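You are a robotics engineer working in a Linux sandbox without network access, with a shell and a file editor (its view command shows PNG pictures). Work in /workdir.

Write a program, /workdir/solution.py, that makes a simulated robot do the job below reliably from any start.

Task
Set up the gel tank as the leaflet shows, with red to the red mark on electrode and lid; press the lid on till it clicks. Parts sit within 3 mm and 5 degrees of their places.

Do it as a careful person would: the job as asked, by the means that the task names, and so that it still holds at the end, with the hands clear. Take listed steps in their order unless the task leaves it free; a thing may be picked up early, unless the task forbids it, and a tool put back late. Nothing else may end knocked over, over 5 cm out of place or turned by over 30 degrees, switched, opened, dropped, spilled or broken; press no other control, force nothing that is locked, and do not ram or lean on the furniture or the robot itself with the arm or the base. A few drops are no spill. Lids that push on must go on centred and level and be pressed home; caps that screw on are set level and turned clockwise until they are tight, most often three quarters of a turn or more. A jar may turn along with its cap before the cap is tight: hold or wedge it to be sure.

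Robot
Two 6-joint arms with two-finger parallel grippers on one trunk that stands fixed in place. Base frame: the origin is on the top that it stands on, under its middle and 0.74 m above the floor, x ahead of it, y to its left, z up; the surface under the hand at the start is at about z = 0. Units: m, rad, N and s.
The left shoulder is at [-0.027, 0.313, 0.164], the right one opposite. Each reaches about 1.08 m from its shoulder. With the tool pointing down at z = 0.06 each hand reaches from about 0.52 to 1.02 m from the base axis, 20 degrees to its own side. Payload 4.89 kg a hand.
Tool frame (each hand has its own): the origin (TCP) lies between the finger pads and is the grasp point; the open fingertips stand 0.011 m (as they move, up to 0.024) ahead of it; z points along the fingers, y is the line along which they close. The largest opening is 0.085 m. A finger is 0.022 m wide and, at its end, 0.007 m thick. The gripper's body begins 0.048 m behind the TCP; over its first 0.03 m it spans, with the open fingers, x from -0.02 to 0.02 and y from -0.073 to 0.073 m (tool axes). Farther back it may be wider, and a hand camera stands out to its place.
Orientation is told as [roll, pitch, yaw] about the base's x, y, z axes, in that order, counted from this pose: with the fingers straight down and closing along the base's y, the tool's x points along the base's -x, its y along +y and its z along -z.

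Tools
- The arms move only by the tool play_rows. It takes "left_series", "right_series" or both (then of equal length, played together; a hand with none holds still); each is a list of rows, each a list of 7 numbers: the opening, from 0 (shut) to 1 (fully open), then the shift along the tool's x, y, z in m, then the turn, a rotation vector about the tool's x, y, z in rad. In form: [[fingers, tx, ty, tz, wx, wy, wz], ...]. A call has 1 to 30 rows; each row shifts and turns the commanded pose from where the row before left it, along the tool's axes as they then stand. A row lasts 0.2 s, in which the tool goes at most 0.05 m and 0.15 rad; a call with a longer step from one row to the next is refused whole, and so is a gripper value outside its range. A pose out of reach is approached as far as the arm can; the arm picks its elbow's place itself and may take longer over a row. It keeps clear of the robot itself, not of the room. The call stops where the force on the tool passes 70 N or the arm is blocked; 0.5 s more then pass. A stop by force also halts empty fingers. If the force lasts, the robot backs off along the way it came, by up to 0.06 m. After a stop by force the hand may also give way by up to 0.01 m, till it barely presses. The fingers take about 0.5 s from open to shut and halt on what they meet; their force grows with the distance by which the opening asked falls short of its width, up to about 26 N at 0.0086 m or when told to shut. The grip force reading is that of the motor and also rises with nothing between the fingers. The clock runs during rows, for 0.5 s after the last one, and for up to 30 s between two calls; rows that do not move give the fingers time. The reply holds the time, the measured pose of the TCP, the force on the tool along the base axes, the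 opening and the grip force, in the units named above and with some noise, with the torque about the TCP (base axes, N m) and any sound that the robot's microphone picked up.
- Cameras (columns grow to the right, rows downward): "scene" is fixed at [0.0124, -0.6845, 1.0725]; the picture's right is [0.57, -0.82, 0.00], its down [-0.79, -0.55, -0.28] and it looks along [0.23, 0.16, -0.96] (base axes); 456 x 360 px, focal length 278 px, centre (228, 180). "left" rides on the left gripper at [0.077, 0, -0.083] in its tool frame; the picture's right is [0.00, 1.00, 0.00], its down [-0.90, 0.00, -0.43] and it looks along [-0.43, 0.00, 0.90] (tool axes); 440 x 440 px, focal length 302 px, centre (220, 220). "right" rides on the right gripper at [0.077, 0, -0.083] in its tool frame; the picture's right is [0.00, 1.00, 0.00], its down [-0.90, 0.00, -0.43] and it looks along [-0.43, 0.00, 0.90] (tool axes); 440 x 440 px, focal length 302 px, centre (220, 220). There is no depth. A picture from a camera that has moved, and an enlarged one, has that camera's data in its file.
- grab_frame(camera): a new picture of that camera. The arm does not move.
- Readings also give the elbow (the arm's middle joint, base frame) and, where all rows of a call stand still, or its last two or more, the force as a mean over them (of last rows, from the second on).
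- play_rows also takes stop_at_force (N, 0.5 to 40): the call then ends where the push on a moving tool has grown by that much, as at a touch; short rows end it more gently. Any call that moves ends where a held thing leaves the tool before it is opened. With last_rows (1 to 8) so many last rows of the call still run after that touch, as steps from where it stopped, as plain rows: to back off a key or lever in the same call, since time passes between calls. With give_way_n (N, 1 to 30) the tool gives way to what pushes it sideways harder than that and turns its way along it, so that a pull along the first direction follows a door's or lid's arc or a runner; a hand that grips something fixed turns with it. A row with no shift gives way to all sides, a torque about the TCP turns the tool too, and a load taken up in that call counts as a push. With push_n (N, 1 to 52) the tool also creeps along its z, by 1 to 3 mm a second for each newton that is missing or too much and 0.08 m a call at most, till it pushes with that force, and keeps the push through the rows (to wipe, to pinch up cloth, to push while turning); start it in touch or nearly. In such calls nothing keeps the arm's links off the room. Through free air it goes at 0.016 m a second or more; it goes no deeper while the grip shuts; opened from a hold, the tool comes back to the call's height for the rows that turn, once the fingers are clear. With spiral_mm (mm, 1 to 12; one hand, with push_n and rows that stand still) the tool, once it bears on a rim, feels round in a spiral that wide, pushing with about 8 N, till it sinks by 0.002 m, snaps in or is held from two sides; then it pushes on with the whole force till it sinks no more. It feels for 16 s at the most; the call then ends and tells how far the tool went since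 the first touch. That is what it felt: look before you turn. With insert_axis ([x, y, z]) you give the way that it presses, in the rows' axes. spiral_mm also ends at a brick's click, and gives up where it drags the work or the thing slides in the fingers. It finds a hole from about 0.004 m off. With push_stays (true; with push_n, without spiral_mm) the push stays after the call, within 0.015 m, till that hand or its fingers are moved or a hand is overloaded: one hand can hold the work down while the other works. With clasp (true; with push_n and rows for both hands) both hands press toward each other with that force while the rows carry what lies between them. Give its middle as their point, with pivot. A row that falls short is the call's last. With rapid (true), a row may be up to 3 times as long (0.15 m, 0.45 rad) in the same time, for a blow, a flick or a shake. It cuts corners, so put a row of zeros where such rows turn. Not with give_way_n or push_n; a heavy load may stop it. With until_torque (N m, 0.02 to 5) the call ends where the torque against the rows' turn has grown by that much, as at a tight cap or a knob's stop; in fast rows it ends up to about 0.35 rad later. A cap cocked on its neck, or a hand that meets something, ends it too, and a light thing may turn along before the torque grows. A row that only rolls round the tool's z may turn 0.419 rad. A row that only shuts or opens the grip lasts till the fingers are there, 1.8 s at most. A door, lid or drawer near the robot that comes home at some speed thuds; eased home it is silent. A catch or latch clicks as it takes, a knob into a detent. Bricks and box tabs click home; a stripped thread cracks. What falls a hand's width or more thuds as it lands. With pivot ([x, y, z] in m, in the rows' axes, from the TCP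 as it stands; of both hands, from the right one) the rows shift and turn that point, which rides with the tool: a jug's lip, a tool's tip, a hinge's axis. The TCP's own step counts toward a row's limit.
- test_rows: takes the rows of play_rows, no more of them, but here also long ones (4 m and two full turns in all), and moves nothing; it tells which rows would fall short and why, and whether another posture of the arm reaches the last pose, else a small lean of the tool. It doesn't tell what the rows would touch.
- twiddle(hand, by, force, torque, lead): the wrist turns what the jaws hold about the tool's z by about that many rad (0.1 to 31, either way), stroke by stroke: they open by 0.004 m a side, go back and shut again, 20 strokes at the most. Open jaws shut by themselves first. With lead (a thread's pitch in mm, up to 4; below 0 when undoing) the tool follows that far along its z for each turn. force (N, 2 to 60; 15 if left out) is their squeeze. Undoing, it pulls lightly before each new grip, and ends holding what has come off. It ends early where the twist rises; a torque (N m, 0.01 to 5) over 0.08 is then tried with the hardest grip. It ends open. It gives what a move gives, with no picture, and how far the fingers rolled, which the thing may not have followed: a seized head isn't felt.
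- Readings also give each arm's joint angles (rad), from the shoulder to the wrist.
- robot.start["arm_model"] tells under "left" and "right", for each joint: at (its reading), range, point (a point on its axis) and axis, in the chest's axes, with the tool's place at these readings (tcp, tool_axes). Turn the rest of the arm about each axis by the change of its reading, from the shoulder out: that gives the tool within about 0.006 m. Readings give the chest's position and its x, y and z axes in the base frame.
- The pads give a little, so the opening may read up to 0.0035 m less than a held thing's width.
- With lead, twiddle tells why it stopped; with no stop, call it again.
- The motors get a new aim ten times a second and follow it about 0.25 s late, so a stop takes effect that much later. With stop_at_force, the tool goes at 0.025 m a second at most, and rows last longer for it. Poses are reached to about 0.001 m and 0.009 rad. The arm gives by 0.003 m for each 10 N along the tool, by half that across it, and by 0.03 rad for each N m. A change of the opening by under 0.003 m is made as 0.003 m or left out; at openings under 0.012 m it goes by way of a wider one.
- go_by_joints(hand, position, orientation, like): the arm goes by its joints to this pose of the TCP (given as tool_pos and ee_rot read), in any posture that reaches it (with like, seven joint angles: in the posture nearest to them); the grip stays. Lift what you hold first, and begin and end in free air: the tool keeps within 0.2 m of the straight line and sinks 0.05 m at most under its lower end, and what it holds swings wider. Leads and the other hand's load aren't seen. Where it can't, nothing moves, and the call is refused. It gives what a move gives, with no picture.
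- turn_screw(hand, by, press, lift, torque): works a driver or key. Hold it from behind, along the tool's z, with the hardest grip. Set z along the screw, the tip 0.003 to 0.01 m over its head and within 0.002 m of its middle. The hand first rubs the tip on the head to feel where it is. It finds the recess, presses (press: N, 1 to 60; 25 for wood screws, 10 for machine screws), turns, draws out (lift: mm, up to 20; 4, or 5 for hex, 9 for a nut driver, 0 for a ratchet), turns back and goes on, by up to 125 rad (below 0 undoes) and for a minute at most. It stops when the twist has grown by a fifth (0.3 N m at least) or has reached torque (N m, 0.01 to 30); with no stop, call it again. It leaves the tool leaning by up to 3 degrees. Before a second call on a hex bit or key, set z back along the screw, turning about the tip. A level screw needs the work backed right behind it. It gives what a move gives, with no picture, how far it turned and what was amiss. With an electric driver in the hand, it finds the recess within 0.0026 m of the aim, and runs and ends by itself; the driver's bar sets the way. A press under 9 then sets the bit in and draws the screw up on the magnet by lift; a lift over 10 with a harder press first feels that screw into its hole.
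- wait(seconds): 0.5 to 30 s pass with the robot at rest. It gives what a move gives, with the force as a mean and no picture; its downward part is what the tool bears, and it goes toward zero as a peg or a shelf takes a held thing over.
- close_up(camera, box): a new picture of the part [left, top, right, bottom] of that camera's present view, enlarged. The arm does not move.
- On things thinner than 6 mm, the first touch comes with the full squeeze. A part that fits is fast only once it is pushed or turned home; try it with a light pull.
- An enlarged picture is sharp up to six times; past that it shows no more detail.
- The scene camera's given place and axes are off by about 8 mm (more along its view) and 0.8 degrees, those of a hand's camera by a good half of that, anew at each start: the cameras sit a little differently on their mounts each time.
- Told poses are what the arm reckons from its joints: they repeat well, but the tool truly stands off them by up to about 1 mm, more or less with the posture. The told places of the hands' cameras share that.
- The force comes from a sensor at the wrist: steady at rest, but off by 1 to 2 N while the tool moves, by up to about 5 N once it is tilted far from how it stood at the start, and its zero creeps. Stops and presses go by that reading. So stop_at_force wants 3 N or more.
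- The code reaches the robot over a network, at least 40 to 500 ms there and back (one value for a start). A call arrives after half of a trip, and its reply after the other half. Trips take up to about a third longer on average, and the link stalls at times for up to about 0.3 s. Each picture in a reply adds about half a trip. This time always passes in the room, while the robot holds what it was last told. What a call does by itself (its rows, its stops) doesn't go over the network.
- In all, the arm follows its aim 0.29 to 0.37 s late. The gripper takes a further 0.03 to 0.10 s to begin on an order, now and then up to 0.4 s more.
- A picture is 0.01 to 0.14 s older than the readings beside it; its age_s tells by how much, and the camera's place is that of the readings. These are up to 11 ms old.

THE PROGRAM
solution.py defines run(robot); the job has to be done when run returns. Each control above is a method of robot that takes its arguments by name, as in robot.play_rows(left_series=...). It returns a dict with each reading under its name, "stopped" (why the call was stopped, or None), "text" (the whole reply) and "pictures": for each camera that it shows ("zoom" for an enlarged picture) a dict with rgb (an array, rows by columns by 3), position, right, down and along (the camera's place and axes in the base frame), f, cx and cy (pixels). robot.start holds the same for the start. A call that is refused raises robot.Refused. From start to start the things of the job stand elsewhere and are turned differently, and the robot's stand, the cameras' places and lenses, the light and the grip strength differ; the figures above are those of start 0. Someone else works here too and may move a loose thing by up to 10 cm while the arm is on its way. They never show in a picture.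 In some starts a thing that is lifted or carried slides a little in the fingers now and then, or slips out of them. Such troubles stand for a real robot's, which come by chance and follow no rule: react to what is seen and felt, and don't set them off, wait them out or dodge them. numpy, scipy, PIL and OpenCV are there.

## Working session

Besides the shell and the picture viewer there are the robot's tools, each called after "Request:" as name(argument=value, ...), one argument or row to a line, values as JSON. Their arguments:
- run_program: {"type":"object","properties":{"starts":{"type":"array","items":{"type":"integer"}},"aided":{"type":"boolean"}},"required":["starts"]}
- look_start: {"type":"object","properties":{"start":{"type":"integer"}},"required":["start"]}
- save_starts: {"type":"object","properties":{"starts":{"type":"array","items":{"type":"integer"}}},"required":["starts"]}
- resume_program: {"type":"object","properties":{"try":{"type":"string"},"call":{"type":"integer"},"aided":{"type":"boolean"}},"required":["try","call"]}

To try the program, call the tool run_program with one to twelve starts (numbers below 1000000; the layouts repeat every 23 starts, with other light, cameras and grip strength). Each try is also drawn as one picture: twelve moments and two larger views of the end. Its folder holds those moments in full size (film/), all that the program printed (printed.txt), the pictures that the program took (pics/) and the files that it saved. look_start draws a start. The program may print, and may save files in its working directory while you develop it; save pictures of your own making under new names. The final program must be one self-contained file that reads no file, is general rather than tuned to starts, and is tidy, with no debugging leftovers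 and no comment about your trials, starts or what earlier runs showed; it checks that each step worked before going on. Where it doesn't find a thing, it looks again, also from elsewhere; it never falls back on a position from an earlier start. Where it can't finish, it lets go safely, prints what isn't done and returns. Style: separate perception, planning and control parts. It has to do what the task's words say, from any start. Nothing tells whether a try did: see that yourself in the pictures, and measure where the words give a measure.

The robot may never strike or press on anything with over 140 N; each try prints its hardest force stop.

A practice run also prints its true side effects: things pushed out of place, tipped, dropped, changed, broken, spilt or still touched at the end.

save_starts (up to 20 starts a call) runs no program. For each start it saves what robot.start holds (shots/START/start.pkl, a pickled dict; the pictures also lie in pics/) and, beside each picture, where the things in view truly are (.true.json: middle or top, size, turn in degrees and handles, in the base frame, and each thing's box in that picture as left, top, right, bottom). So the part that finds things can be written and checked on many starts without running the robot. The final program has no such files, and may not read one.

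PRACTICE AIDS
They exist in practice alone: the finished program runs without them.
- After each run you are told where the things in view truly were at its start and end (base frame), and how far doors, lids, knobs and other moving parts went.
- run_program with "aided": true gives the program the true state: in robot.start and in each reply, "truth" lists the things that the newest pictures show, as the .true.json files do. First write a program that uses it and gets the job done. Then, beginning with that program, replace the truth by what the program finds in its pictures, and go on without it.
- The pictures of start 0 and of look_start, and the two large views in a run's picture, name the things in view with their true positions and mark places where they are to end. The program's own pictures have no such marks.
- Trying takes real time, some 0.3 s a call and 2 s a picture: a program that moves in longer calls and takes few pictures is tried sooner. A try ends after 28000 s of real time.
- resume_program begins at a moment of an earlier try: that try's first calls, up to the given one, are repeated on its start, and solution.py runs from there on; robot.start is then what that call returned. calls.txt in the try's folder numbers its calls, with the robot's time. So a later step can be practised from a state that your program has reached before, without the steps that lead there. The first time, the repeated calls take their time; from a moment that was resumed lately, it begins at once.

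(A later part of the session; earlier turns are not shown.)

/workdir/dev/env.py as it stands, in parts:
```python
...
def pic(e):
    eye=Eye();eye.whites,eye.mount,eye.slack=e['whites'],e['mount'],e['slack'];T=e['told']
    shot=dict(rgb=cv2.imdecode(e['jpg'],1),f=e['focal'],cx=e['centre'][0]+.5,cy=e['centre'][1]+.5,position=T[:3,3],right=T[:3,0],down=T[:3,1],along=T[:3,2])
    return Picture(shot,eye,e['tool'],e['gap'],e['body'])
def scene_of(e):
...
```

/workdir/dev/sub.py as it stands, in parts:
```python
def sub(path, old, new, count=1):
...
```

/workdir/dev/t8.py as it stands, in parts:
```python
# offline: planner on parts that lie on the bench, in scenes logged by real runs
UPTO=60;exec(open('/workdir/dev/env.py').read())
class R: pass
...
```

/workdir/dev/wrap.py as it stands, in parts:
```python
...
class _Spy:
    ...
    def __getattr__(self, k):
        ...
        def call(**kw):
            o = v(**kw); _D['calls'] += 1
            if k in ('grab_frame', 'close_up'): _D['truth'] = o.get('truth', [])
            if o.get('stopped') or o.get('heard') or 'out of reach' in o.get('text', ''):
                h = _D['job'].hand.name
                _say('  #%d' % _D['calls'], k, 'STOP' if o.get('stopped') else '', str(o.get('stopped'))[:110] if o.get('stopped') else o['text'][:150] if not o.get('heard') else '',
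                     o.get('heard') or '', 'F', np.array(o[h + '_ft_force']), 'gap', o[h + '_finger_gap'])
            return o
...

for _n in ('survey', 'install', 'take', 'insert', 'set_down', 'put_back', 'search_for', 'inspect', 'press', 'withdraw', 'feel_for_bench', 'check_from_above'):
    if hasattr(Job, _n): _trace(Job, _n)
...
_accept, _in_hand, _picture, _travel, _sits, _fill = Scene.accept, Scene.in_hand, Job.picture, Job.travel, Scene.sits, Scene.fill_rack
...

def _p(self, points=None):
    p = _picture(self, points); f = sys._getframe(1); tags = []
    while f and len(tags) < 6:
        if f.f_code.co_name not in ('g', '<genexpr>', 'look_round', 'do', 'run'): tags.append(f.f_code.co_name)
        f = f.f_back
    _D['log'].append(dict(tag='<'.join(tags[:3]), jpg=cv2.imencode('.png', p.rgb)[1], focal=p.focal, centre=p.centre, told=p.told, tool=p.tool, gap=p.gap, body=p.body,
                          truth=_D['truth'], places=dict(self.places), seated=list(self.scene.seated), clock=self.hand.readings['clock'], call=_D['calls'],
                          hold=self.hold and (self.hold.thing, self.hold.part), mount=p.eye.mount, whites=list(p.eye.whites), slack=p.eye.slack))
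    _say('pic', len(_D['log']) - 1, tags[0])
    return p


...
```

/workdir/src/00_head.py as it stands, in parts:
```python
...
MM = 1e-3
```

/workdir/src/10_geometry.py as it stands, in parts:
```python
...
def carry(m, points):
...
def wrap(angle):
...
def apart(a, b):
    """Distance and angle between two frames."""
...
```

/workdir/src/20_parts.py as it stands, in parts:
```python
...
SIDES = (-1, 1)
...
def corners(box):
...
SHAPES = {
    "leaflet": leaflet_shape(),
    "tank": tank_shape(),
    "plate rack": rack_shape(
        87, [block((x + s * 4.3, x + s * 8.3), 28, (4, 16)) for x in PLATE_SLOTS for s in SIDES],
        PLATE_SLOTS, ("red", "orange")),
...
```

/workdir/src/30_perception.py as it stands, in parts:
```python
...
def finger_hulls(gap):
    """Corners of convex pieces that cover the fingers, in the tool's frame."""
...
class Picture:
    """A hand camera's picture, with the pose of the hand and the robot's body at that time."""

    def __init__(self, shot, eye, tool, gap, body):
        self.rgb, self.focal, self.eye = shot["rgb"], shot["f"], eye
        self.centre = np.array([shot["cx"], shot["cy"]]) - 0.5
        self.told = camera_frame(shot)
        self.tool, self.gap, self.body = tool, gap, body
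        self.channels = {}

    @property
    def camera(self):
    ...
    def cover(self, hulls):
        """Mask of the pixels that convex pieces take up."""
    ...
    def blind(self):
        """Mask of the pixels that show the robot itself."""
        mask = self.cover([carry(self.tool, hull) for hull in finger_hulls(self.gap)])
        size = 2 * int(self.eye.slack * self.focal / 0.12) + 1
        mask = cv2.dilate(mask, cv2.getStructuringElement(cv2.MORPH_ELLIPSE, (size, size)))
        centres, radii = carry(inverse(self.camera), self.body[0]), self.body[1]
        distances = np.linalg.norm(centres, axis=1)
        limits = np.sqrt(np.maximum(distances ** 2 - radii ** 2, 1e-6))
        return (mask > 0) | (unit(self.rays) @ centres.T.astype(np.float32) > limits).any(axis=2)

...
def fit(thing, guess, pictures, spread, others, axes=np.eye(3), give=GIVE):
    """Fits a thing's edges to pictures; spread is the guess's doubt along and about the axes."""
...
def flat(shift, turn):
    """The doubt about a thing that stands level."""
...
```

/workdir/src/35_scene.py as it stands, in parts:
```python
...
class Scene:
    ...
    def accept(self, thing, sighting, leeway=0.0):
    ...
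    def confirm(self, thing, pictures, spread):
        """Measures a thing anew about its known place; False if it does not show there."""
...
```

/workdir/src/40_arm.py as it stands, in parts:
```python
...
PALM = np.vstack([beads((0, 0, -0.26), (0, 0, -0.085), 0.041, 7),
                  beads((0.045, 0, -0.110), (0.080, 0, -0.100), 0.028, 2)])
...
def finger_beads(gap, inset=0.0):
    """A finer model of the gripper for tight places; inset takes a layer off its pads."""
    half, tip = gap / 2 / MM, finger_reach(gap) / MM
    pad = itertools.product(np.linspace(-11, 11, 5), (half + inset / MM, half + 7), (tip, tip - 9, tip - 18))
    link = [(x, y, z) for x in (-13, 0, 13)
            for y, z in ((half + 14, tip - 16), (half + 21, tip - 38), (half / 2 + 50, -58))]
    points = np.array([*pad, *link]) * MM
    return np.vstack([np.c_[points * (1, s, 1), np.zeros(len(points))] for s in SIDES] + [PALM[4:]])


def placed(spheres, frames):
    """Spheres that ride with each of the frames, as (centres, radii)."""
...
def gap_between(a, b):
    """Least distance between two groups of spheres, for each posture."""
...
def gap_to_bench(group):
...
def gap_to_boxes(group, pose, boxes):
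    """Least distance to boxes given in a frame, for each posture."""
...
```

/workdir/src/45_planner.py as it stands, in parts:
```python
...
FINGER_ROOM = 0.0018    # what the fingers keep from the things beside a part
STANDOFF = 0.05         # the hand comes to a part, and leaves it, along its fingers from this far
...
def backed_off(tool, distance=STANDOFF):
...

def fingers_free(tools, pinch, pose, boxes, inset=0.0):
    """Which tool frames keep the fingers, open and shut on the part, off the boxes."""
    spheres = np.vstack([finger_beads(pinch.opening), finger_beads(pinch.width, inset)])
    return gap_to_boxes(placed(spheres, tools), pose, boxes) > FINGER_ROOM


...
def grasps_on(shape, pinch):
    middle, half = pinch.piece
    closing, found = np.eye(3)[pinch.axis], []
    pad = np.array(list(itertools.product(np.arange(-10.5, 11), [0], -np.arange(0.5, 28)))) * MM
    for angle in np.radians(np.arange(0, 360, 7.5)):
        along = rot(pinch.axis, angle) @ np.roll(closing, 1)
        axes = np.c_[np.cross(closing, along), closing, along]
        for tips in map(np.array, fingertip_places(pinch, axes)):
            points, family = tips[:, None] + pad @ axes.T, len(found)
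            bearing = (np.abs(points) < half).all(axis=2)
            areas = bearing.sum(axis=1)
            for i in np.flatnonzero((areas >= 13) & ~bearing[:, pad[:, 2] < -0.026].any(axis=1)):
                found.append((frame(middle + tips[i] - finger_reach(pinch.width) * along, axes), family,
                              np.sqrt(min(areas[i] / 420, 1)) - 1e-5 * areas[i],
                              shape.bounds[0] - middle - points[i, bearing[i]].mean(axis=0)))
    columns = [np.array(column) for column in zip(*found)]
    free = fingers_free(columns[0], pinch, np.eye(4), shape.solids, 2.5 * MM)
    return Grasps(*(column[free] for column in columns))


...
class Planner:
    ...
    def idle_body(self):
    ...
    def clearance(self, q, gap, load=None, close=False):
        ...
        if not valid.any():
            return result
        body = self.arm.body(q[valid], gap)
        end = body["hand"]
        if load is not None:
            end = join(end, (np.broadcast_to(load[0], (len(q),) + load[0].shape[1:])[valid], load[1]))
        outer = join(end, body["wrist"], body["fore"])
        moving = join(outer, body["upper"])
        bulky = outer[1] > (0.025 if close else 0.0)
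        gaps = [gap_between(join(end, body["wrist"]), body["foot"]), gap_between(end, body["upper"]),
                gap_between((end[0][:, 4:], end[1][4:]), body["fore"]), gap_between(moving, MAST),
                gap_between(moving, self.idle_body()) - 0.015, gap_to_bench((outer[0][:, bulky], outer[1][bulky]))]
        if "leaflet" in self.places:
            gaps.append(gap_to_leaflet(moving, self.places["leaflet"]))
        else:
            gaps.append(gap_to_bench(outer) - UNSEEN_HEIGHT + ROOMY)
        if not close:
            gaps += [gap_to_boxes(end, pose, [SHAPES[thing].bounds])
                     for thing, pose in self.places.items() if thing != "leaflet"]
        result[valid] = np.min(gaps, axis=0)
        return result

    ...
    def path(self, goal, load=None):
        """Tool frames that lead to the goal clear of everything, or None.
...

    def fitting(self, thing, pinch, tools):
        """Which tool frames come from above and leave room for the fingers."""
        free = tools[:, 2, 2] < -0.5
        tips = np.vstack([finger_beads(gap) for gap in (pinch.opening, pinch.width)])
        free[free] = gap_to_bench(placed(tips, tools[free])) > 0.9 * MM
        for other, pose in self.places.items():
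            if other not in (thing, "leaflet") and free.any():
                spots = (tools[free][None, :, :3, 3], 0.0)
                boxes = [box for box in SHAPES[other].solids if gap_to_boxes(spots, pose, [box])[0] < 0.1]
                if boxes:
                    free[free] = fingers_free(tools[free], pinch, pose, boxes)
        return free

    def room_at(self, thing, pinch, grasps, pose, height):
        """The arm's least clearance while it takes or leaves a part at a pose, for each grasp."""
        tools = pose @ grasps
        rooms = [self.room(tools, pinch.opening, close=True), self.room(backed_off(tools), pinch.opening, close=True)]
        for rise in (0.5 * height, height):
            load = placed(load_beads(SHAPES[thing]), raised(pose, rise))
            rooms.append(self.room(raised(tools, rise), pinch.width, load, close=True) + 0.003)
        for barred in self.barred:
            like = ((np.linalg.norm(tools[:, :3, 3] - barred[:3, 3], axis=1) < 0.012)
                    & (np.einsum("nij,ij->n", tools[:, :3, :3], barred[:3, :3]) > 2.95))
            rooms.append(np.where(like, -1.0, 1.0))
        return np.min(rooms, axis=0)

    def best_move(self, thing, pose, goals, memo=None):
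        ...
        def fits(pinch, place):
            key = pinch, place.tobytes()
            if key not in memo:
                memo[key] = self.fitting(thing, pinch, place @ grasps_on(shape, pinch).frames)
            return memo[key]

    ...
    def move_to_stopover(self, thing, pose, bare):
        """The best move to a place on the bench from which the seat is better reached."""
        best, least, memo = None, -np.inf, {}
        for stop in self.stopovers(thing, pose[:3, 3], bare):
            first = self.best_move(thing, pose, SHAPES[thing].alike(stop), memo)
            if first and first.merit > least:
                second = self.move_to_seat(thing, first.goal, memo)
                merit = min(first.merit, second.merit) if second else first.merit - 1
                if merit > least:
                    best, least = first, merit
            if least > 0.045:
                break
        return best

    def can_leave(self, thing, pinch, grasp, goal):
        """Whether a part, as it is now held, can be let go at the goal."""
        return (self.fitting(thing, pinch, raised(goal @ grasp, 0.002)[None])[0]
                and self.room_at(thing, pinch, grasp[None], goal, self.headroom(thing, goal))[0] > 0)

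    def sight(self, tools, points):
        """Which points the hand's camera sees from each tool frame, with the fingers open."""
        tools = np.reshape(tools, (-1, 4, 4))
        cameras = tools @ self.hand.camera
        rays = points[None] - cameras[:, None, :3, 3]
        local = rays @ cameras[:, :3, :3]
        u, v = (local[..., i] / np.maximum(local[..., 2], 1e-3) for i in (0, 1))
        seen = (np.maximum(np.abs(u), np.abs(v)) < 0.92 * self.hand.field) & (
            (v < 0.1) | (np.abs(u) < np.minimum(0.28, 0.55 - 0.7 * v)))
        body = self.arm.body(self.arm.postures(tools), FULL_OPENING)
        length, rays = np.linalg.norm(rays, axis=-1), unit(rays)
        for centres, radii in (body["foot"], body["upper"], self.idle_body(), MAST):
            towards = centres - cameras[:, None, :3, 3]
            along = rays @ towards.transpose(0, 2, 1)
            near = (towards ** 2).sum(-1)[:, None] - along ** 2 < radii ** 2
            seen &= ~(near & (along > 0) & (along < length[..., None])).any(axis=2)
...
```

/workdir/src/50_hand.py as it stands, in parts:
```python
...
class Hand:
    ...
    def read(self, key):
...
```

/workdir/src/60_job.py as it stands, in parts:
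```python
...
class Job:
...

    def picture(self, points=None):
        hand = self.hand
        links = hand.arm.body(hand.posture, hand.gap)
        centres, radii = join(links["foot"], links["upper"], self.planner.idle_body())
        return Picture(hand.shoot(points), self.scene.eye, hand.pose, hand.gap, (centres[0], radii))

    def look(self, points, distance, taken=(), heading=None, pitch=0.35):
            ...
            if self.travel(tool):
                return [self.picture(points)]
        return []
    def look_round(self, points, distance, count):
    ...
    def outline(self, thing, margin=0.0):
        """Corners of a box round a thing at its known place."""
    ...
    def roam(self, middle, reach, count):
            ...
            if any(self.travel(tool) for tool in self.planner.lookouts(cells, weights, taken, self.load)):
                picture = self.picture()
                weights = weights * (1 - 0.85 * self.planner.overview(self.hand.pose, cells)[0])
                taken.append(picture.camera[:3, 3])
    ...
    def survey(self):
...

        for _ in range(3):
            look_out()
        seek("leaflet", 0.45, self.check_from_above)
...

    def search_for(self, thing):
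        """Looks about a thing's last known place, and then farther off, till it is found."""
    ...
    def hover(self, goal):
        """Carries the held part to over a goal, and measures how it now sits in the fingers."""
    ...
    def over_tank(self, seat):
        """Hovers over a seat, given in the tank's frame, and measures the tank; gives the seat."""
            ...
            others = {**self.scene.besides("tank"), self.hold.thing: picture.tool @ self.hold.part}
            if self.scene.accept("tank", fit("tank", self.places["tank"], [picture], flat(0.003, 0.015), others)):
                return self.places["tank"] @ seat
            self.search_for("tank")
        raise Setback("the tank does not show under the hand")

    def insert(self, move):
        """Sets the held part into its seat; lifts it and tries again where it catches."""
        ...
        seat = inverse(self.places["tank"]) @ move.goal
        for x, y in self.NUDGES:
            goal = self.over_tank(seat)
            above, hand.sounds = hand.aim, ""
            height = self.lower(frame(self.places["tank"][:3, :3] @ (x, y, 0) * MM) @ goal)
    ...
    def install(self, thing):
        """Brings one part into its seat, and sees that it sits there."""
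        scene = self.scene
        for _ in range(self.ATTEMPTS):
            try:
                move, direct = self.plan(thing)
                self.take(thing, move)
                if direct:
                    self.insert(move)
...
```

```bash
cd /workdir; export OMP_NUM_THREADS=1 OPENBLAS_NUM_THREADS=1; grep -n "can_leave\|\.fitting(\|fingers_free\|finger_beads" src/*.py; python3 - <<'E'
import sys;sys.path.insert(0,'dev')
from sub import sub
sub('40_arm.py','''    """A finer model of the gripper for tight places; inset takes a layer off its pads."""''','''    """A finer model of the fingers for tight places; inset takes a layer off their pads."""''')
sub('40_arm.py','''for s in SIDES] + [PALM[4:]])''','''for s in SIDES])''')
sub('45_planner.py','''        bulky = outer[1] > (0.025 if close else 0.0)
''','''        bulky = outer[1] > (0.025 if close else 0.0)
        exposed = outer[0][:, bulky], outer[1][bulky]
''')
sub('45_planner.py','''gap_between(moving, self.idle_body()) - 0.015, gap_to_bench((outer[0][:, bulky], outer[1][bulky]))]''','''gap_between(moving, self.idle_body()) - 0.015, gap_to_bench(exposed)]
        gaps += [gap_to_boxes(exposed, pose, [SHAPES[thing].bounds])
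                 for thing, pose in self.places.items() if thing != "leaflet"]''')
sub('45_planner.py','''        if not close:
            gaps += [gap_to_boxes(end, pose, [SHAPES[thing].bounds])
                     for thing, pose in self.places.items() if thing != "leaflet"]
''','')
s=open('/workdir/src/45_planner.py').read()
a=s.index('    def fitting(self');b=s.index('    def room_at(')
s=s[:a]+'''    def fitting(self, thing, pinch, pose):
        """Which grasps on a part at a pose come from above and have room for the fingers, all the way in."""
        shape = SHAPES[thing]
        tools = pose @ grasps_on(shape, pinch).frames
        level = min(self.places["tank"][2, 3], carry(pose, shape.hull)[:, 2].min())
        free = tools[:, 2, 2] < -0.49
        stages = [(pinch.width, 0.0)] + [(pinch.opening, back) for back in np.arange(0, STANDOFF, 0.007)]
        for gap, back in stages:
            if not free.any():
                break
            fingers = placed(finger_beads(gap), backed_off(tools[free], back))
            able = gap_to_bench(fingers) > level + 0.6 * MM
            low, high = fingers[0].min(axis=(0, 1)), fingers[0].max(axis=(0, 1))
            for other, place in self.places.items():
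                boxes = [box for box in SHAPES[other].solids if other not in (thing, "leaflet")
                         and overlap(carry(place, corners(box)), low - FINGER_ROOM, high + FINGER_ROOM)]
                if boxes and able.any():
                    able[able] = gap_to_boxes((fingers[0][able], 0.0), place, boxes) > FINGER_ROOM
            free[free] = able
        return free

'''+s[b:]
a=s.index('    def can_leave(');b=s.index('    def sight(')
s=s[:a]+s[b:]
open('/workdir/src/45_planner.py','w').write(s)
sub('45_planner.py','''self.fitting(thing, pinch, place @ grasps_on(shape, pinch).frames)''','''self.fitting(thing, pinch, place)''')
sub('45_planner.py','''def fingers_free(tools, pinch, pose, boxes, inset=0.0):
    """Which tool frames keep the fingers, open and shut on the part, off the boxes."""
    spheres = np.vstack([finger_beads(pinch.opening), finger_beads(pinch.width, inset)])
    return gap_to_boxes(placed(spheres, tools), pose, boxes) > FINGER_ROOM
''','''def overlap(points, low, high):
    """Whether the box round the points meets the one from low to high."""
    return (points.max(axis=0) > low).all() and (points.min(axis=0) < high).all()
''')
sub('45_planner.py','''    free = fingers_free(columns[0], pinch, np.eye(4), shape.solids, 2.5 * MM)
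''','''    fingers = np.vstack([finger_beads(pinch.opening), finger_beads(pinch.width, 2.5 * MM)])
    free = gap_to_boxes(placed(fingers, columns[0]), np.eye(4), shape.solids) > FINGER_ROOM
''')
sub('45_planner.py','''                merit = min(first.merit, second.merit) if second else first.merit - 1
''','''                merit = min(first.merit, second.merit) if second else first.merit - 1
                merit -= 0.03 * apart(pose, stop)[0]
''')
# a held part hides what lies behind it
sub('30_perception.py','''    """A hand camera's picture, with the pose of the hand and the robot's body at that time."""

    def __init__(self, shot, eye, tool, gap, body):''','''    """A hand camera's picture, with the pose of the hand, its load and the robot's body at that time."""

    def __init__(self, shot, eye, tool, gap, body, load=()):''')
sub('30_perception.py','''        self.tool, self.gap, self.body = tool, gap, body
''','''        self.tool, self.gap, self.body, self.load = tool, gap, body, load
''')
sub('30_perception.py','''        """Mask of the pixels that show the robot itself."""
        mask = self.cover([carry(self.tool, hull) for hull in finger_hulls(self.gap)])''','''        """Mask of the pixels that show the robot itself or its load."""
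        mask = self.cover([carry(self.tool, hull) for hull in [*finger_hulls(self.gap), *self.load]])''')
sub('60_job.py','''    def picture(self, points=None):
        hand = self.hand
''','''    def picture(self, points=None, past_load=False):
        """A picture from where the hand is; with past_load, what it holds is masked out."""
        hand, hold = self.hand, self.hold
        load = [carry(hold.part, SHAPES[hold.thing].hull)] if hold and past_load else []
''')
sub('60_job.py','''hand.pose, hand.gap, (centres[0], radii))''','''hand.pose, hand.gap, (centres[0], radii), load)''')
sub('60_job.py','''                return [self.picture(points)]''','''                return [self.picture(points, past_load=True)]''')
sub('60_job.py','''                picture = self.picture()
                weights''','''                picture = self.picture(past_load=True)
                weights''')
sub('60_job.py','''            if self.scene.accept("tank", fit("tank", self.places["tank"], [picture], flat(0.003, 0.015), others)):
                return self.places["tank"] @ seat
            self.search_for("tank")
''','''            sighting = fit("tank", self.places["tank"], [picture], flat(0.003, 0.015), others)
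            if self.scene.accept("tank", sighting, leeway):
                return self.places["tank"] @ seat
            self.check_tank()
''')
sub('60_job.py','''        for _ in range(3):
            picture = self.hover(''','''        for leeway in (0.0, 0.2, 0.3):
            picture = self.hover(''')
sub('60_job.py','''    def search_for(self, thing):''','''    def check_tank(self):
        """Pictures of the tank from two sides; if it has been moved, it is first found again."""
        pictures = self.look_round(self.outline("tank"), 0.26, 2)
        if self.clicked or self.scene.confirm("tank", pictures, flat(0.003, 0.015)):
            return pictures
        self.search_for("tank")
        return self.look_round(self.outline("tank"), 0.26, 2)

    def search_for(self, thing):''')
sub('60_job.py','''        scene = self.scene
        pictures = self.look_round(self.outline("tank"), 0.26, 2)
        if not (self.clicked or scene.confirm("tank", pictures, flat(0.003, 0.015))):
            self.search_for("tank")
            pictures = self.look_round(self.outline("tank"), 0.26, 2)
        for thing in things:''','''        scene, pictures = self.scene, self.check_tank()
        for thing in things:''')
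sub('60_job.py','''        for x, y in self.NUDGES:
            goal = self.over_tank(seat)
''','''        for count, (x, y) in enumerate(self.NUDGES):
            if count == 2:
                self.check_tank()
            goal = self.over_tank(seat)
''')
s=open('/workdir/dev/wrap.py').read()
s=s.replace("def _p(self, points=None):\n    p = _picture(self, points)","def _p(self, points=None, **k):\n    p = _picture(self, points, **k)").replace("body=p.body,","body=p.body, load=p.load,").replace("'check_from_above')","'check_from_above', 'check_tank')")
s=s.replace("o['text'][:150] if not","'OUT OF REACH' if not")
open('/workdir/dev/wrap.py','w').write(s)
s=open('/workdir/dev/env.py').read()
s=s.replace("e['gap'],e['body'])","e['gap'],e['body'],e.get('load',()))")
open('/workdir/dev/env.py','w').write(s)
E
(time python3 dev/t8.py "['015_start14','015_start17']" "['purple comb','yellow comb','green comb']") > /tmp/a.txt 2>&1 & python3 dev/t8.py "['015_start19','015_start11']" "['purple comb','yellow comb','green comb']"; wait; cat /tmp/a.txt
```

```text
src/40_arm.py:29:def finger_beads(gap, inset=0.0):
src/45_planner.py:36:def fingers_free(tools, pinch, pose, boxes, inset=0.0):
src/45_planner.py:38:    spheres = np.vstack([finger_beads(pinch.opening), finger_beads(pinch.width, inset)])
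src/45_planner.py:82:    free = fingers_free(columns[0], pinch, np.eye(4), shape.solids, 2.5 * MM)
src/45_planner.py:226:        tips = np.vstack([finger_beads(gap) for gap in (pinch.opening, pinch.width)])
src/45_planner.py:233:                    free[free] = fingers_free(tools[free], pinch, pose, boxes)
src/45_planner.py:256:                memo[key] = self.fitting(thing, pinch, place @ grasps_on(shape, pinch).frames)
src/45_planner.py:330:    def can_leave(self, thing, pinch, grasp, goal):
src/45_planner.py:332:        return (self.fitting(thing, pinch, raised(goal @ grasp, 0.002)[None])[0]
src/60_job.py:227:        if gap_to_bench(placed(finger_beads(move.pinch.width), tool))[0] < self.places["tank"][2, 3] + 0.0035:
015_start19 purple comb VIA #1 m37 d0 t0/0 -> #1 m3 d4 t52/38 (32s) | #1 m-1 d4 t52/38 (3s) | #1 m-13 d8 t38/52 (5s)
015_start19 yellow comb #1 m-3 d4 t52/38 (5s) | #1 m-35 d8 t38/52 (5s) | VIA #1 m38 d0 t0/0 -> #1 m-2 d4 t52/38 (29s)
015_start19 green comb #1 m-7 d4 t52/37 (5s) | #1 m-7 d4 t52/37 (3s) | VIA #1 m37 d0 t0/0 -> #1 m-6 d4 t52/37 (29s)
015_start11 purple comb VIA #1 m33 d0 t7/7 -> #1 m-11 d4 t60/30 (21s) | #1 m-10 d4 t60/30 (2s) | VIA #1 m37 d0 t0/0 -> #1 m-10 d4 t60/30 (17s)
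015_start11 yellow comb #1 m-2 d4 t52/37 (2s) | #1 m-2 d4 t52/37 (2s) | #1 m-2 d4 t52/37 (3s)
015_start11 green comb VIA #1 m37 d0 t0/0 -> #1 m3 d4 t52/37 (23s) | #1 m-23 d8 t38/52 (4s) | #1 m-19 d8 t45/45 (4s)
015_start14 purple comb #1 m2 d4 t52/37 (5s) | #1 m-13 d8 t38/53 (5s) | #1 m-4 d4 t52/37 (3s)
015_start14 yellow comb #1 m-23 d4 t60/30 (5s) | #1 m-15 d8 t45/45 (5s) | #1 m-32 d8 t38/53 (6s)
015_start14 green comb #1 m3 d4 t52/38 (5s) | #1 m-20 d8 t38/53 (5s) | #1 m-20 d8 t38/53 (5s)
015_start17 purple comb VIA #1 m33 d0 t8/8 -> #1 m2 d4 t52/38 (26s) | #1 m-12 d4 t52/38 (3s) | #1 m-17 d8 t45/45 (4s)
015_start17 yellow comb VIA #1 m36 d0 t0/0 -> #1 m-2 d4 t52/38 (23s) | VIA #1 m24 d0 t0/0 -> #1 m-6 d4 t52/38 (26s) | #1 m-22 d8 t38/52 (4s)
015_start17 green comb VIA #1 m33 d0 t8/8 -> #1 m-9 d4 t60/30 (25s) | VIA #1 m39 d0 t0/0 -> #1 m-8 d4 t60/30 (26s) | VIA #1 m34 d0 t8/8 -> #1 m-12 d4 t60/30 (30s)

real	3m31.304s
user	3m29.621s
sys	0m0.505s
```

```bash
cd /workdir && ls && wc -l src/* && cat dev/build.sh && cat dev/brief.sh && ls runs | tail -30
```

```text
dev
old
pics
runs
shots
solution.py
src
start0
    12 src/00_head.py
    77 src/10_geometry.py
   276 src/20_parts.py
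   363 src/30_perception.py
   216 src/35_scene.py
   173 src/40_arm.py
   407 src/45_planner.py
   100 src/50_hand.py
   418 src/60_job.py
  2042 total
#!/bin/bash
# usage: build.sh            -> final program
#        build.sh dev [expr] -> with logging wrapper; expr(r) gives the parts to drop on purpose
cd /workdir; cat src/*.py > solution.py
if [ "$1" = dev ]; then cat dev/wrap.py >> solution.py; echo "CHOOSE = lambda r: ${2:-[]}" >> solution.py; fi
python3 -c "exec(open('solution.py').read())" && wc -l solution.py
#!/bin/bash
# usage: brief.sh RUNPREFIX   short view of the traces
for d in /workdir/runs/$1_start*; do echo "=== $(basename $d)"; grep -E "!!|FORCED|direct False|pinch [1-9]|drop 0.0[0-9]|thud|END|cpu|REJECT|NO TRAVEL|Traceback|Error|NOT SEATED|force on the tool passed|blocked|out of reach|= False" $d/trace.txt | cut -c1-${2:-150} | sed 's/ play_rows STOP stopped//'; done
011_start7
011_start8
011_start9
012_start13
013_start0
013_start3
014_start0
014_start1
014_start10
014_start11
014_start12
014_start2
014_start4
014_start5
014_start6
014_start7
014_start8
014_start9
015_start11
015_start13
015_start14
015_start15
015_start16
015_start17
015_start18
015_start19
015_start20
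015_start21
015_start22
015_start6
```

```bash
cd /workdir && cat src/00_head* src/10_geometry* src/20_parts*
```

```text
"""Sets up a gel tank: electrodes, carrier, casting gates, combs and lid."""

import itertools
from dataclasses import dataclass
from functools import cache, cached_property

import cv2
import numpy as np
from scipy.optimize import least_squares, linear_sum_assignment
from scipy.spatial.transform import Rotation

MM = 1e-3


# ---------------------------------------------------------------------------
# Geometry
# ---------------------------------------------------------------------------

def rot(axis, angle):
    """Turn about the x, y or z axis (0, 1, 2); a list of angles gives a stack."""
    angle = np.asarray(angle, float)
    c, s = np.cos(angle), np.sin(angle)
    i, j = (axis + 1) % 3, (axis + 2) % 3
    m = np.zeros(angle.shape + (3, 3))
    m[..., axis, axis] = 1.0
    m[..., i, i], m[..., j, j], m[..., j, i], m[..., i, j] = c, c, s, -s
    return m


def frame(position=(0.0, 0.0, 0.0), axes=np.eye(3)):
    m = np.eye(4)
    m[:3, :3], m[:3, 3] = axes, position
    return m


def flat_frame(x, y, yaw=0.0, z=0.0):
    return frame((x, y, z), rot(2, yaw))


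def turned(axis, angle):
    return frame(axes=rot(axis, angle))


def twist_frame(twist):
    """Frame from a shift and a rotation vector."""
    return frame(twist[:3], cv2.Rodrigues(np.array(twist[3:], float))[0])


def turn_vector(axes):
    return Rotation.from_matrix(axes).as_rotvec()


def inverse(m):
    return frame(-m[:3, :3].T @ m[:3, 3], m[:3, :3].T)


def carry(m, points):
    return np.asarray(points) @ m[:3, :3].T + m[:3, 3]


def raised(m, height):
    return frame((0.0, 0.0, height)) @ m


def yaw_of(m):
    return np.arctan2(m[1, 0], m[0, 0])


def wrap(angle):
    return (angle + np.pi) % (2 * np.pi) - np.pi


def unit(v):
    return v / (np.linalg.norm(v, axis=-1, keepdims=True) + 1e-12)


def apart(a, b):
    """Distance and angle between two frames."""
    return (np.linalg.norm(a[:3, 3] - b[:3, 3]),
            np.linalg.norm(turn_vector(a[:3, :3].T @ b[:3, :3])))


def between(a, b, step, turn):
    """Frames on the straight way from a (left out) to b."""
    distance, angle = apart(a, b)
    count = int(max(1, np.ceil(distance / step), np.ceil(angle / turn)))
    spin = turn_vector(a[:3, :3].T @ b[:3, :3])
    return [frame(a[:3, 3] + (b[:3, 3] - a[:3, 3]) * t, a[:3, :3] @ cv2.Rodrigues(spin * t)[0])
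            for t in np.arange(1, count + 1) / count]


# ---------------------------------------------------------------------------
# The things of the job, measured in mm. Each has its origin under its middle
# and z up; the tank's and the lid's x points to the red end, a plate's x
# through its faces.
# ---------------------------------------------------------------------------

CHANNELS = (None, "any", "light", "dark", "warm", "red", "orange", "yellow", "green", "blue", "purple")
SIDES = (-1, 1)


def span(extent):
    """A range as (low, high); a single number n stands for -n..n."""
    return (-extent, extent) if np.isscalar(extent) else tuple(sorted(extent))


def block(x, y, z):
    """A box as its middle and its half sizes, in m."""
    spans = np.array([span(x), span(y), span(z)]) * MM
    return np.array([spans.mean(axis=1), (spans[:, 1] - spans[:, 0]) / 2])


def corners(box):
    return box[0] + box[1] * np.array(list(itertools.product(SIDES, repeat=3)))


def rectangle(u, v):
    (u0, u1), (v0, v1) = span(u), span(v)
    return [(u0, v0), (u1, v0), (u1, v1), (u0, v1)]


def circle(u, radius):
    return [(u + radius * np.cos(a), radius * np.sin(a)) for a in np.arange(16) * np.pi / 8]


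def prism(outline, extent, rim="any", crease="any", axis=2, step=3.0, foot=True, rounding=0.0):
    """Points on the edges of an anticlockwise outline drawn out along an axis.

    Each row holds a point, the normals of the two faces that meet there, the channels
    in which the edge shows with one and with both faces in view, and its radius.
    """
    outline, (low, high), rows = np.array(outline, float), span(extent), []
    sides = np.roll(outline, -1, axis=0) - outline
    normals = np.c_[unit(sides[:, ::-1] * (1, -1)), np.zeros(len(sides))]

    def add(start, end, first, second):
        count = max(int(round(np.linalg.norm(end - start) / step)), 1 if len(outline) > 4 else 3)
        for t in (np.arange(count) + 0.5) / count:
            rows.append([(start + t * (end - start)) * MM, first, second])

    for i, (point, side) in enumerate(zip(outline, sides)):
        for level, facing in ((high, 1), (low, -1))[:1 + foot]:
            add(np.r_[point, level], np.r_[point + side, level], normals[i], (0, 0, facing))
        if high > low and np.cross(normals[i - 1], normals[i])[2] > 0:
            add(np.r_[point, low], np.r_[point, high], normals[i - 1], normals[i])
    rows = np.roll(np.array(rows), axis + 1, axis=2).reshape(-1, 9)
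    return np.c_[rows, np.tile((CHANNELS.index(rim), CHANNELS.index(crease), rounding * MM), (len(rows), 1))]


def rim_probes(channel, x, y, z, margin, count):
    """Probes across the outline of a rectangle: (channel, point inside, point outside)."""
    long = [(channel, (u, s * (y - margin), z), (u, s * (y + margin), z))
            for s in SIDES for u in np.linspace(-x + 2 * margin, x - 2 * margin, count)]
    return long + [(channel, (s * (x - margin), v, z), (s * (x + margin), v, z))
                   for s in SIDES for v in (-y / 2, y / 2)]


@dataclass(frozen=True, eq=False)
class Pinch:
    """A piece of a part that the fingers can close on, along one of the part's axes."""
    piece: np.ndarray
    axis: int
    opening: float
    penalty: float = 0.0

    @property
    def width(self):
        return 2 * self.piece[1, self.axis]


@dataclass(frozen=True, eq=False)
class Shape:
    solids: list                # boxes that make up the thing
    edges: np.ndarray           # rows of prism()
    probes: list = ()           # contrasts that tell it from above, see rim_probes()
    enough: float = 0.0         # the probes' least sum where the thing stands
    sure: float = 0.55          # least share of its edges that pictures must bear out
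    paints: list = ()           # (box, channel, weight) for telling it in any attitude
    pinches: list = ()
    rests: list = ()            # attitudes in which it may be put down on the bench
    twins: list = ()            # turns about its middle that leave it looking the same
    entry: float = 0.0          # how far over its seat it first meets its guides
    clear: bool = False         # hides nothing that lies behind it

    @cached_property
    def hull(self):
        return np.vstack([corners(box) for box in self.solids])

    @cached_property
    def bounds(self):
        return block(*(np.c_[self.hull.min(axis=0), self.hull.max(axis=0)] / MM))

    def alike(self, pose):
        """The frames that stand for the same placing as this one."""
        middle = frame(self.bounds[0])
        return [pose] + [pose @ middle @ twin @ inverse(middle) for twin in self.twins]


UPRIGHT, HALF_TURN = np.eye(4), turned(2, np.pi)
LYING = [turned(1, s * np.pi / 2) for s in SIDES]


def tank_shape():
    solids = [block(125, 50, (0, 10)), block(106, 32, (10, 14)), block(63.5, 28.5, (14, 26))]
    base = prism(rectangle(125, 50), (1, 10), "dark", None, step=5, rounding=1.5)
    edges = [base[np.abs(np.abs(base[:, 0]) - 90 * MM) > 27 * MM],     # not beside the labels
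             prism(rectangle(111.2, 37.1), (40, 40), "blue", None, step=5, foot=False),
             prism(rectangle(63.5, 28.5), (26, 26), "light", "light", step=5, foot=False)]
    probes = rim_probes("dark", 125, 50, 10, 7, 4)
    for s in SIDES:
        solids += [block(106, (s * 28.5, s * 32), (10, 48)), block((s * 102.5, s * 106), 32, (10, 48)),
                   block(111, (s * 32, s * 37), (35, 40)), block((s * 106, s * 111), 37, (35, 40))]
        solids += [block((t * x - 1.75, t * x + 1.75), (s * 24, s * 28.5), (14, 46))
                   for t in SIDES for x in (52.3, 62.3, 92)]
        probes += [("red", (x, s * 43, 10), (-x, s * 43, 10)) for x in (75, 90, 105)]
        probes += [("light", (s * 45, y, 26), (s * 85, y, 14)) for y in (-12, 12)]
        probes += [("blue", (s * 85, y, 14), (s * 30, y, 26)) for y in (-12, 12)]
    labels = [(block((67, 113), (s * 40, s * 47), (10, 10.5)), "red", 1) for s in SIDES]
    return Shape(solids, np.vstack(edges), probes, 12, paints=labels + [(block(125, 50, (0, 10)), "black", 1)])


def rack_shape(length, solids, slots, colours):
    probes = rim_probes("dark", length, 31, 4, 7, 3)
    probes += [(colour, (x, s * y, 45), (x, s * 60, 4))
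               for colour in colours for x in slots for s in SIDES for y in (8, 20)]
    solids = [block(length, 31, (0, 4))] + solids
    return Shape(solids, prism(rectangle(length, 31), (0, 4), "dark", None, step=4), probes, 17,
                 paints=[(box, "black", 1) for box in solids], twins=[HALF_TURN])


def plate_pinches(thickness, z, opening):
    body = block(thickness / 2, 28, z)
    return [Pinch(body, 0, opening), Pinch(body, 1, 0.070, 0.02)]


def electrode_shape(channel):
    body, pin = block(4, 28, (0, 52)), block(2.3, 2.3, (52, 67))
    edges = [prism(rectangle(4, 28), (0, 52), channel if channel == "red" else "any"),
             prism(circle(0, 3.8), (52, 53.5), "yellow", None),
             prism(circle(0, 2), (54, 65.5), "yellow", None, step=2, foot=False)]
    return Shape([body, pin], np.vstack(edges), paints=[(body, channel, 1), (pin, "yellow", 6)],
                 pinches=plate_pinches(8, (0, 52), 0.026) + [Pinch(body, 2, 0.085, 0.04)],
                 rests=[UPRIGHT] + LYING, twins=[HALF_TURN], entry=0.034)


def gate_shape():
    body = block(3, 28, (0, 42))
    return Shape([body], prism(rectangle(3, 28), (0, 42), "orange"), paints=[(body, "orange", 1)],
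                 pinches=plate_pinches(6, (0, 42), 0.022) + [Pinch(body, 2, 0.056, 0.04)],
                 rests=[UPRIGHT] + LYING, twins=[turned(axis, np.pi) for axis in range(3)], entry=0.022)


def comb_shape(channel):
    spine, teeth = block(2.5, 28, (22.5, 44)), block(1, 22.5, (0, 22.5))
    return Shape([spine, teeth], prism(rectangle(2.5, 28), (22.5, 44), channel),
                 paints=[(spine, channel, 1), (teeth, channel, 0.5)],
                 pinches=plate_pinches(5, (22.5, 44), 0.019) + [Pinch(block(1, 22.5, (0, 44)), 2, 0.058, 0.05)],
                 rests=LYING, twins=[HALF_TURN], entry=0.030)


def carrier_shape():
    notches = [(x + dx, z) for x in (28, 0, -28)
               for dx, z in ((5, 36), (2.8, 33), (2.8, 28.5), (-2.8, 28.5), (-2.8, 33), (-5, 36))]
    wall = [(z, x) for x, z in [(-50, 0), (50, 0), (50, 36)] + notches + [(-50, 36)]][::-1]
    floor = block(50, 28, (0, 4))
    solids, edges, probes = [floor], [prism(rectangle(50, 23), (0, 4))], []
    pinches = [Pinch(block(50, 28, (0, 36)), 1, 0.074), Pinch(block(50, 19, (0, 4)), 2, 0.022, 0.04)]
    for s in SIDES:
        y = (s * 23, s * 28)
        solids += [block(50, y, (0, 28.5))]
        solids += [block((t * a, t * b), y, (28.5, 36)) for t in SIDES for a, b in ((4, 24), (32, 50))]
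        edges += [prism(wall, y, axis=1)]
        probes += [("light", (t * x, s * 25.5, 36), (t * x, s * beside, 36))
                   for t in SIDES for x in (10, 18, 38, 46) for beside in (18, 33)]
        probes += [("light", (x + dx, s * 25.5, 36), (x, s * 25.5, 36))
                   for x in (-28, 0, 28, -55, 55) for dx in (-11, 11) if abs(x + dx) < 50]
        pinches += [Pinch(block(50, y, (4, 36)), 1, 0.024, 0.015)]
    return Shape(solids, np.vstack(edges), probes, 30, pinches=pinches, rests=[UPRIGHT] + LYING,
                 twins=[HALF_TURN], entry=0.022)


def lid_shape():
    handle = block(25, 7, (46, 64))
    sockets = [block((s * 91, s * 105), 7, (46, 56)) for s in SIDES]
    edges = [prism(rectangle(111, 37), (0, 46), step=8),
             prism(rectangle(24.8, 7), (46, 64), "dark", None, step=2.5, rounding=1.8),
             prism(circle(-98, 8.8), (46, 56), "dark", None),
             prism(circle(98, 8.8), (46, 56), "red", None)]
    probes = [("warm", outside, inside) for _, inside, outside in rim_probes(None, 111, 37, 46, 12, 3)]
    probes += [("dark", (x, 0, 64), (x, s * 22, 46)) for s in SIDES for x in (-18, 0, 18)]
    probes += [("dark", (s * 18, 0, 64), (s * x, 0, 46)) for s in SIDES for x in (45, 70)]
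    probes += [(channel, (x, 0, 54), (x + dx, s * dy, 46)) for channel, x in (("dark", -98), ("red", 98))
               for s in SIDES for dx, dy in ((0, 22), (-0.2 * x, 18), (-0.3 * x, 5))]
    return Shape([block(111, 37, (0, 46)), handle] + sockets, np.vstack(edges), probes, 20, 0.45,
                 paints=[(handle, "black", 1), (sockets[0], "black", 1), (sockets[1], "red", 2)],
                 pinches=[Pinch(handle, 1, 0.040), Pinch(handle, 0, 0.070, 0.012)],
                 rests=[UPRIGHT], entry=0.041, clear=True)


# A leaflet's origin is the middle of its lower front edge; its face leans back along y.
LEAFLET_WIDTH, LEAFLET_SIDE = 420, [(0, 0), (193, 0), (155, 265)]


def leaflet_shape():
    x, slope = LEAFLET_WIDTH / 2, np.r_[0, LEAFLET_SIDE[2]]
    probes = [("warm", np.r_[u, 0, 0] + 0.05 * slope, (u, -18, 0)) for u in np.linspace(20 - x, x - 20, 10)]
    probes += [("warm", np.r_[s * (x - 14), 0, 0] + t * slope, np.r_[s * (x + 18), 0, 0] + t * slope)
               for s in SIDES for t in (0.05, 0.2, 0.35, 0.5, 0.7, 0.9)]
    edges = prism(LEAFLET_SIDE, x, "warm", "warm", axis=0, step=8)
    on_face = np.abs(edges[:, 1:3] @ unit(slope[:0:-1] * (1, -1))) < MM
    steps = [block(x, (t * slope[1], 193 - 38 * t), (t * slope[2], (t + 0.1) * slope[2])) for t in np.arange(10) / 10]
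    return Shape(steps, edges[on_face], probes, 12, 0.35, clear=True)


PLATE_SLOTS, COMB_SLOTS = (-63, -21, 21, 63), (-42, 0, 42)
SHAPES = {
    "leaflet": leaflet_shape(),
    "tank": tank_shape(),
    "plate rack": rack_shape(
        87, [block((x + s * 4.3, x + s * 8.3), 28, (4, 16)) for x in PLATE_SLOTS for s in SIDES],
        PLATE_SLOTS, ("red", "orange")),
    "comb rack": rack_shape(
        72, [block(59, (s * 23, s * 28), (4, 28.5)) for s in SIDES]
        + [block((s * a, s * b), (t * 23, t * 28), (28.5, 36))
           for s in SIDES for t in SIDES for a, b in ((4, 38), (46, 59))],
        COMB_SLOTS, ("yellow", "purple", "green")),
    "red electrode": electrode_shape("red"),
    "black electrode": electrode_shape("black"),
    "carrier": carrier_shape(),
    "first gate": gate_shape(),
    "second gate": gate_shape(),
    "purple comb": comb_shape("purple"),
    "yellow comb": comb_shape("yellow"),
    "green comb": comb_shape("green"),
    "lid": lid_shape(),
}

# Each rack's slots, the height at which parts stand in them, and the parts that it keeps.
RACKS = {
    "plate rack": (PLATE_SLOTS, 4, ("red electrode", "first gate", "second gate", "black electrode")),
    "comb rack": (COMB_SLOTS, 6, ("purple comb", "yellow comb", "green comb")),
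}

# The leaflet's steps in their order: each part and its seat (x, z) in the tank.
SEATS = {
    "red electrode": (98, 14),
    "black electrode": (-98, 14),
    "carrier": (0, 26),
    "first gate": (57.3, 26),
    "second gate": (-57.3, 26),
    "purple comb": (28, 32),
    "yellow comb": (0, 32),
    "green comb": (-28, 32),
    "lid": (0, 40),
}


def seat_of(thing, tank):
    x, z = SEATS[thing]
    return tank @ frame((x * MM, 0.0, z * MM))


def finger_reach(gap):
    """How far the fingertips stand ahead of the TCP at an opening."""
    return 0.0243 - 0.0133 * ((gap - 0.015) / 0.070) ** 2
```

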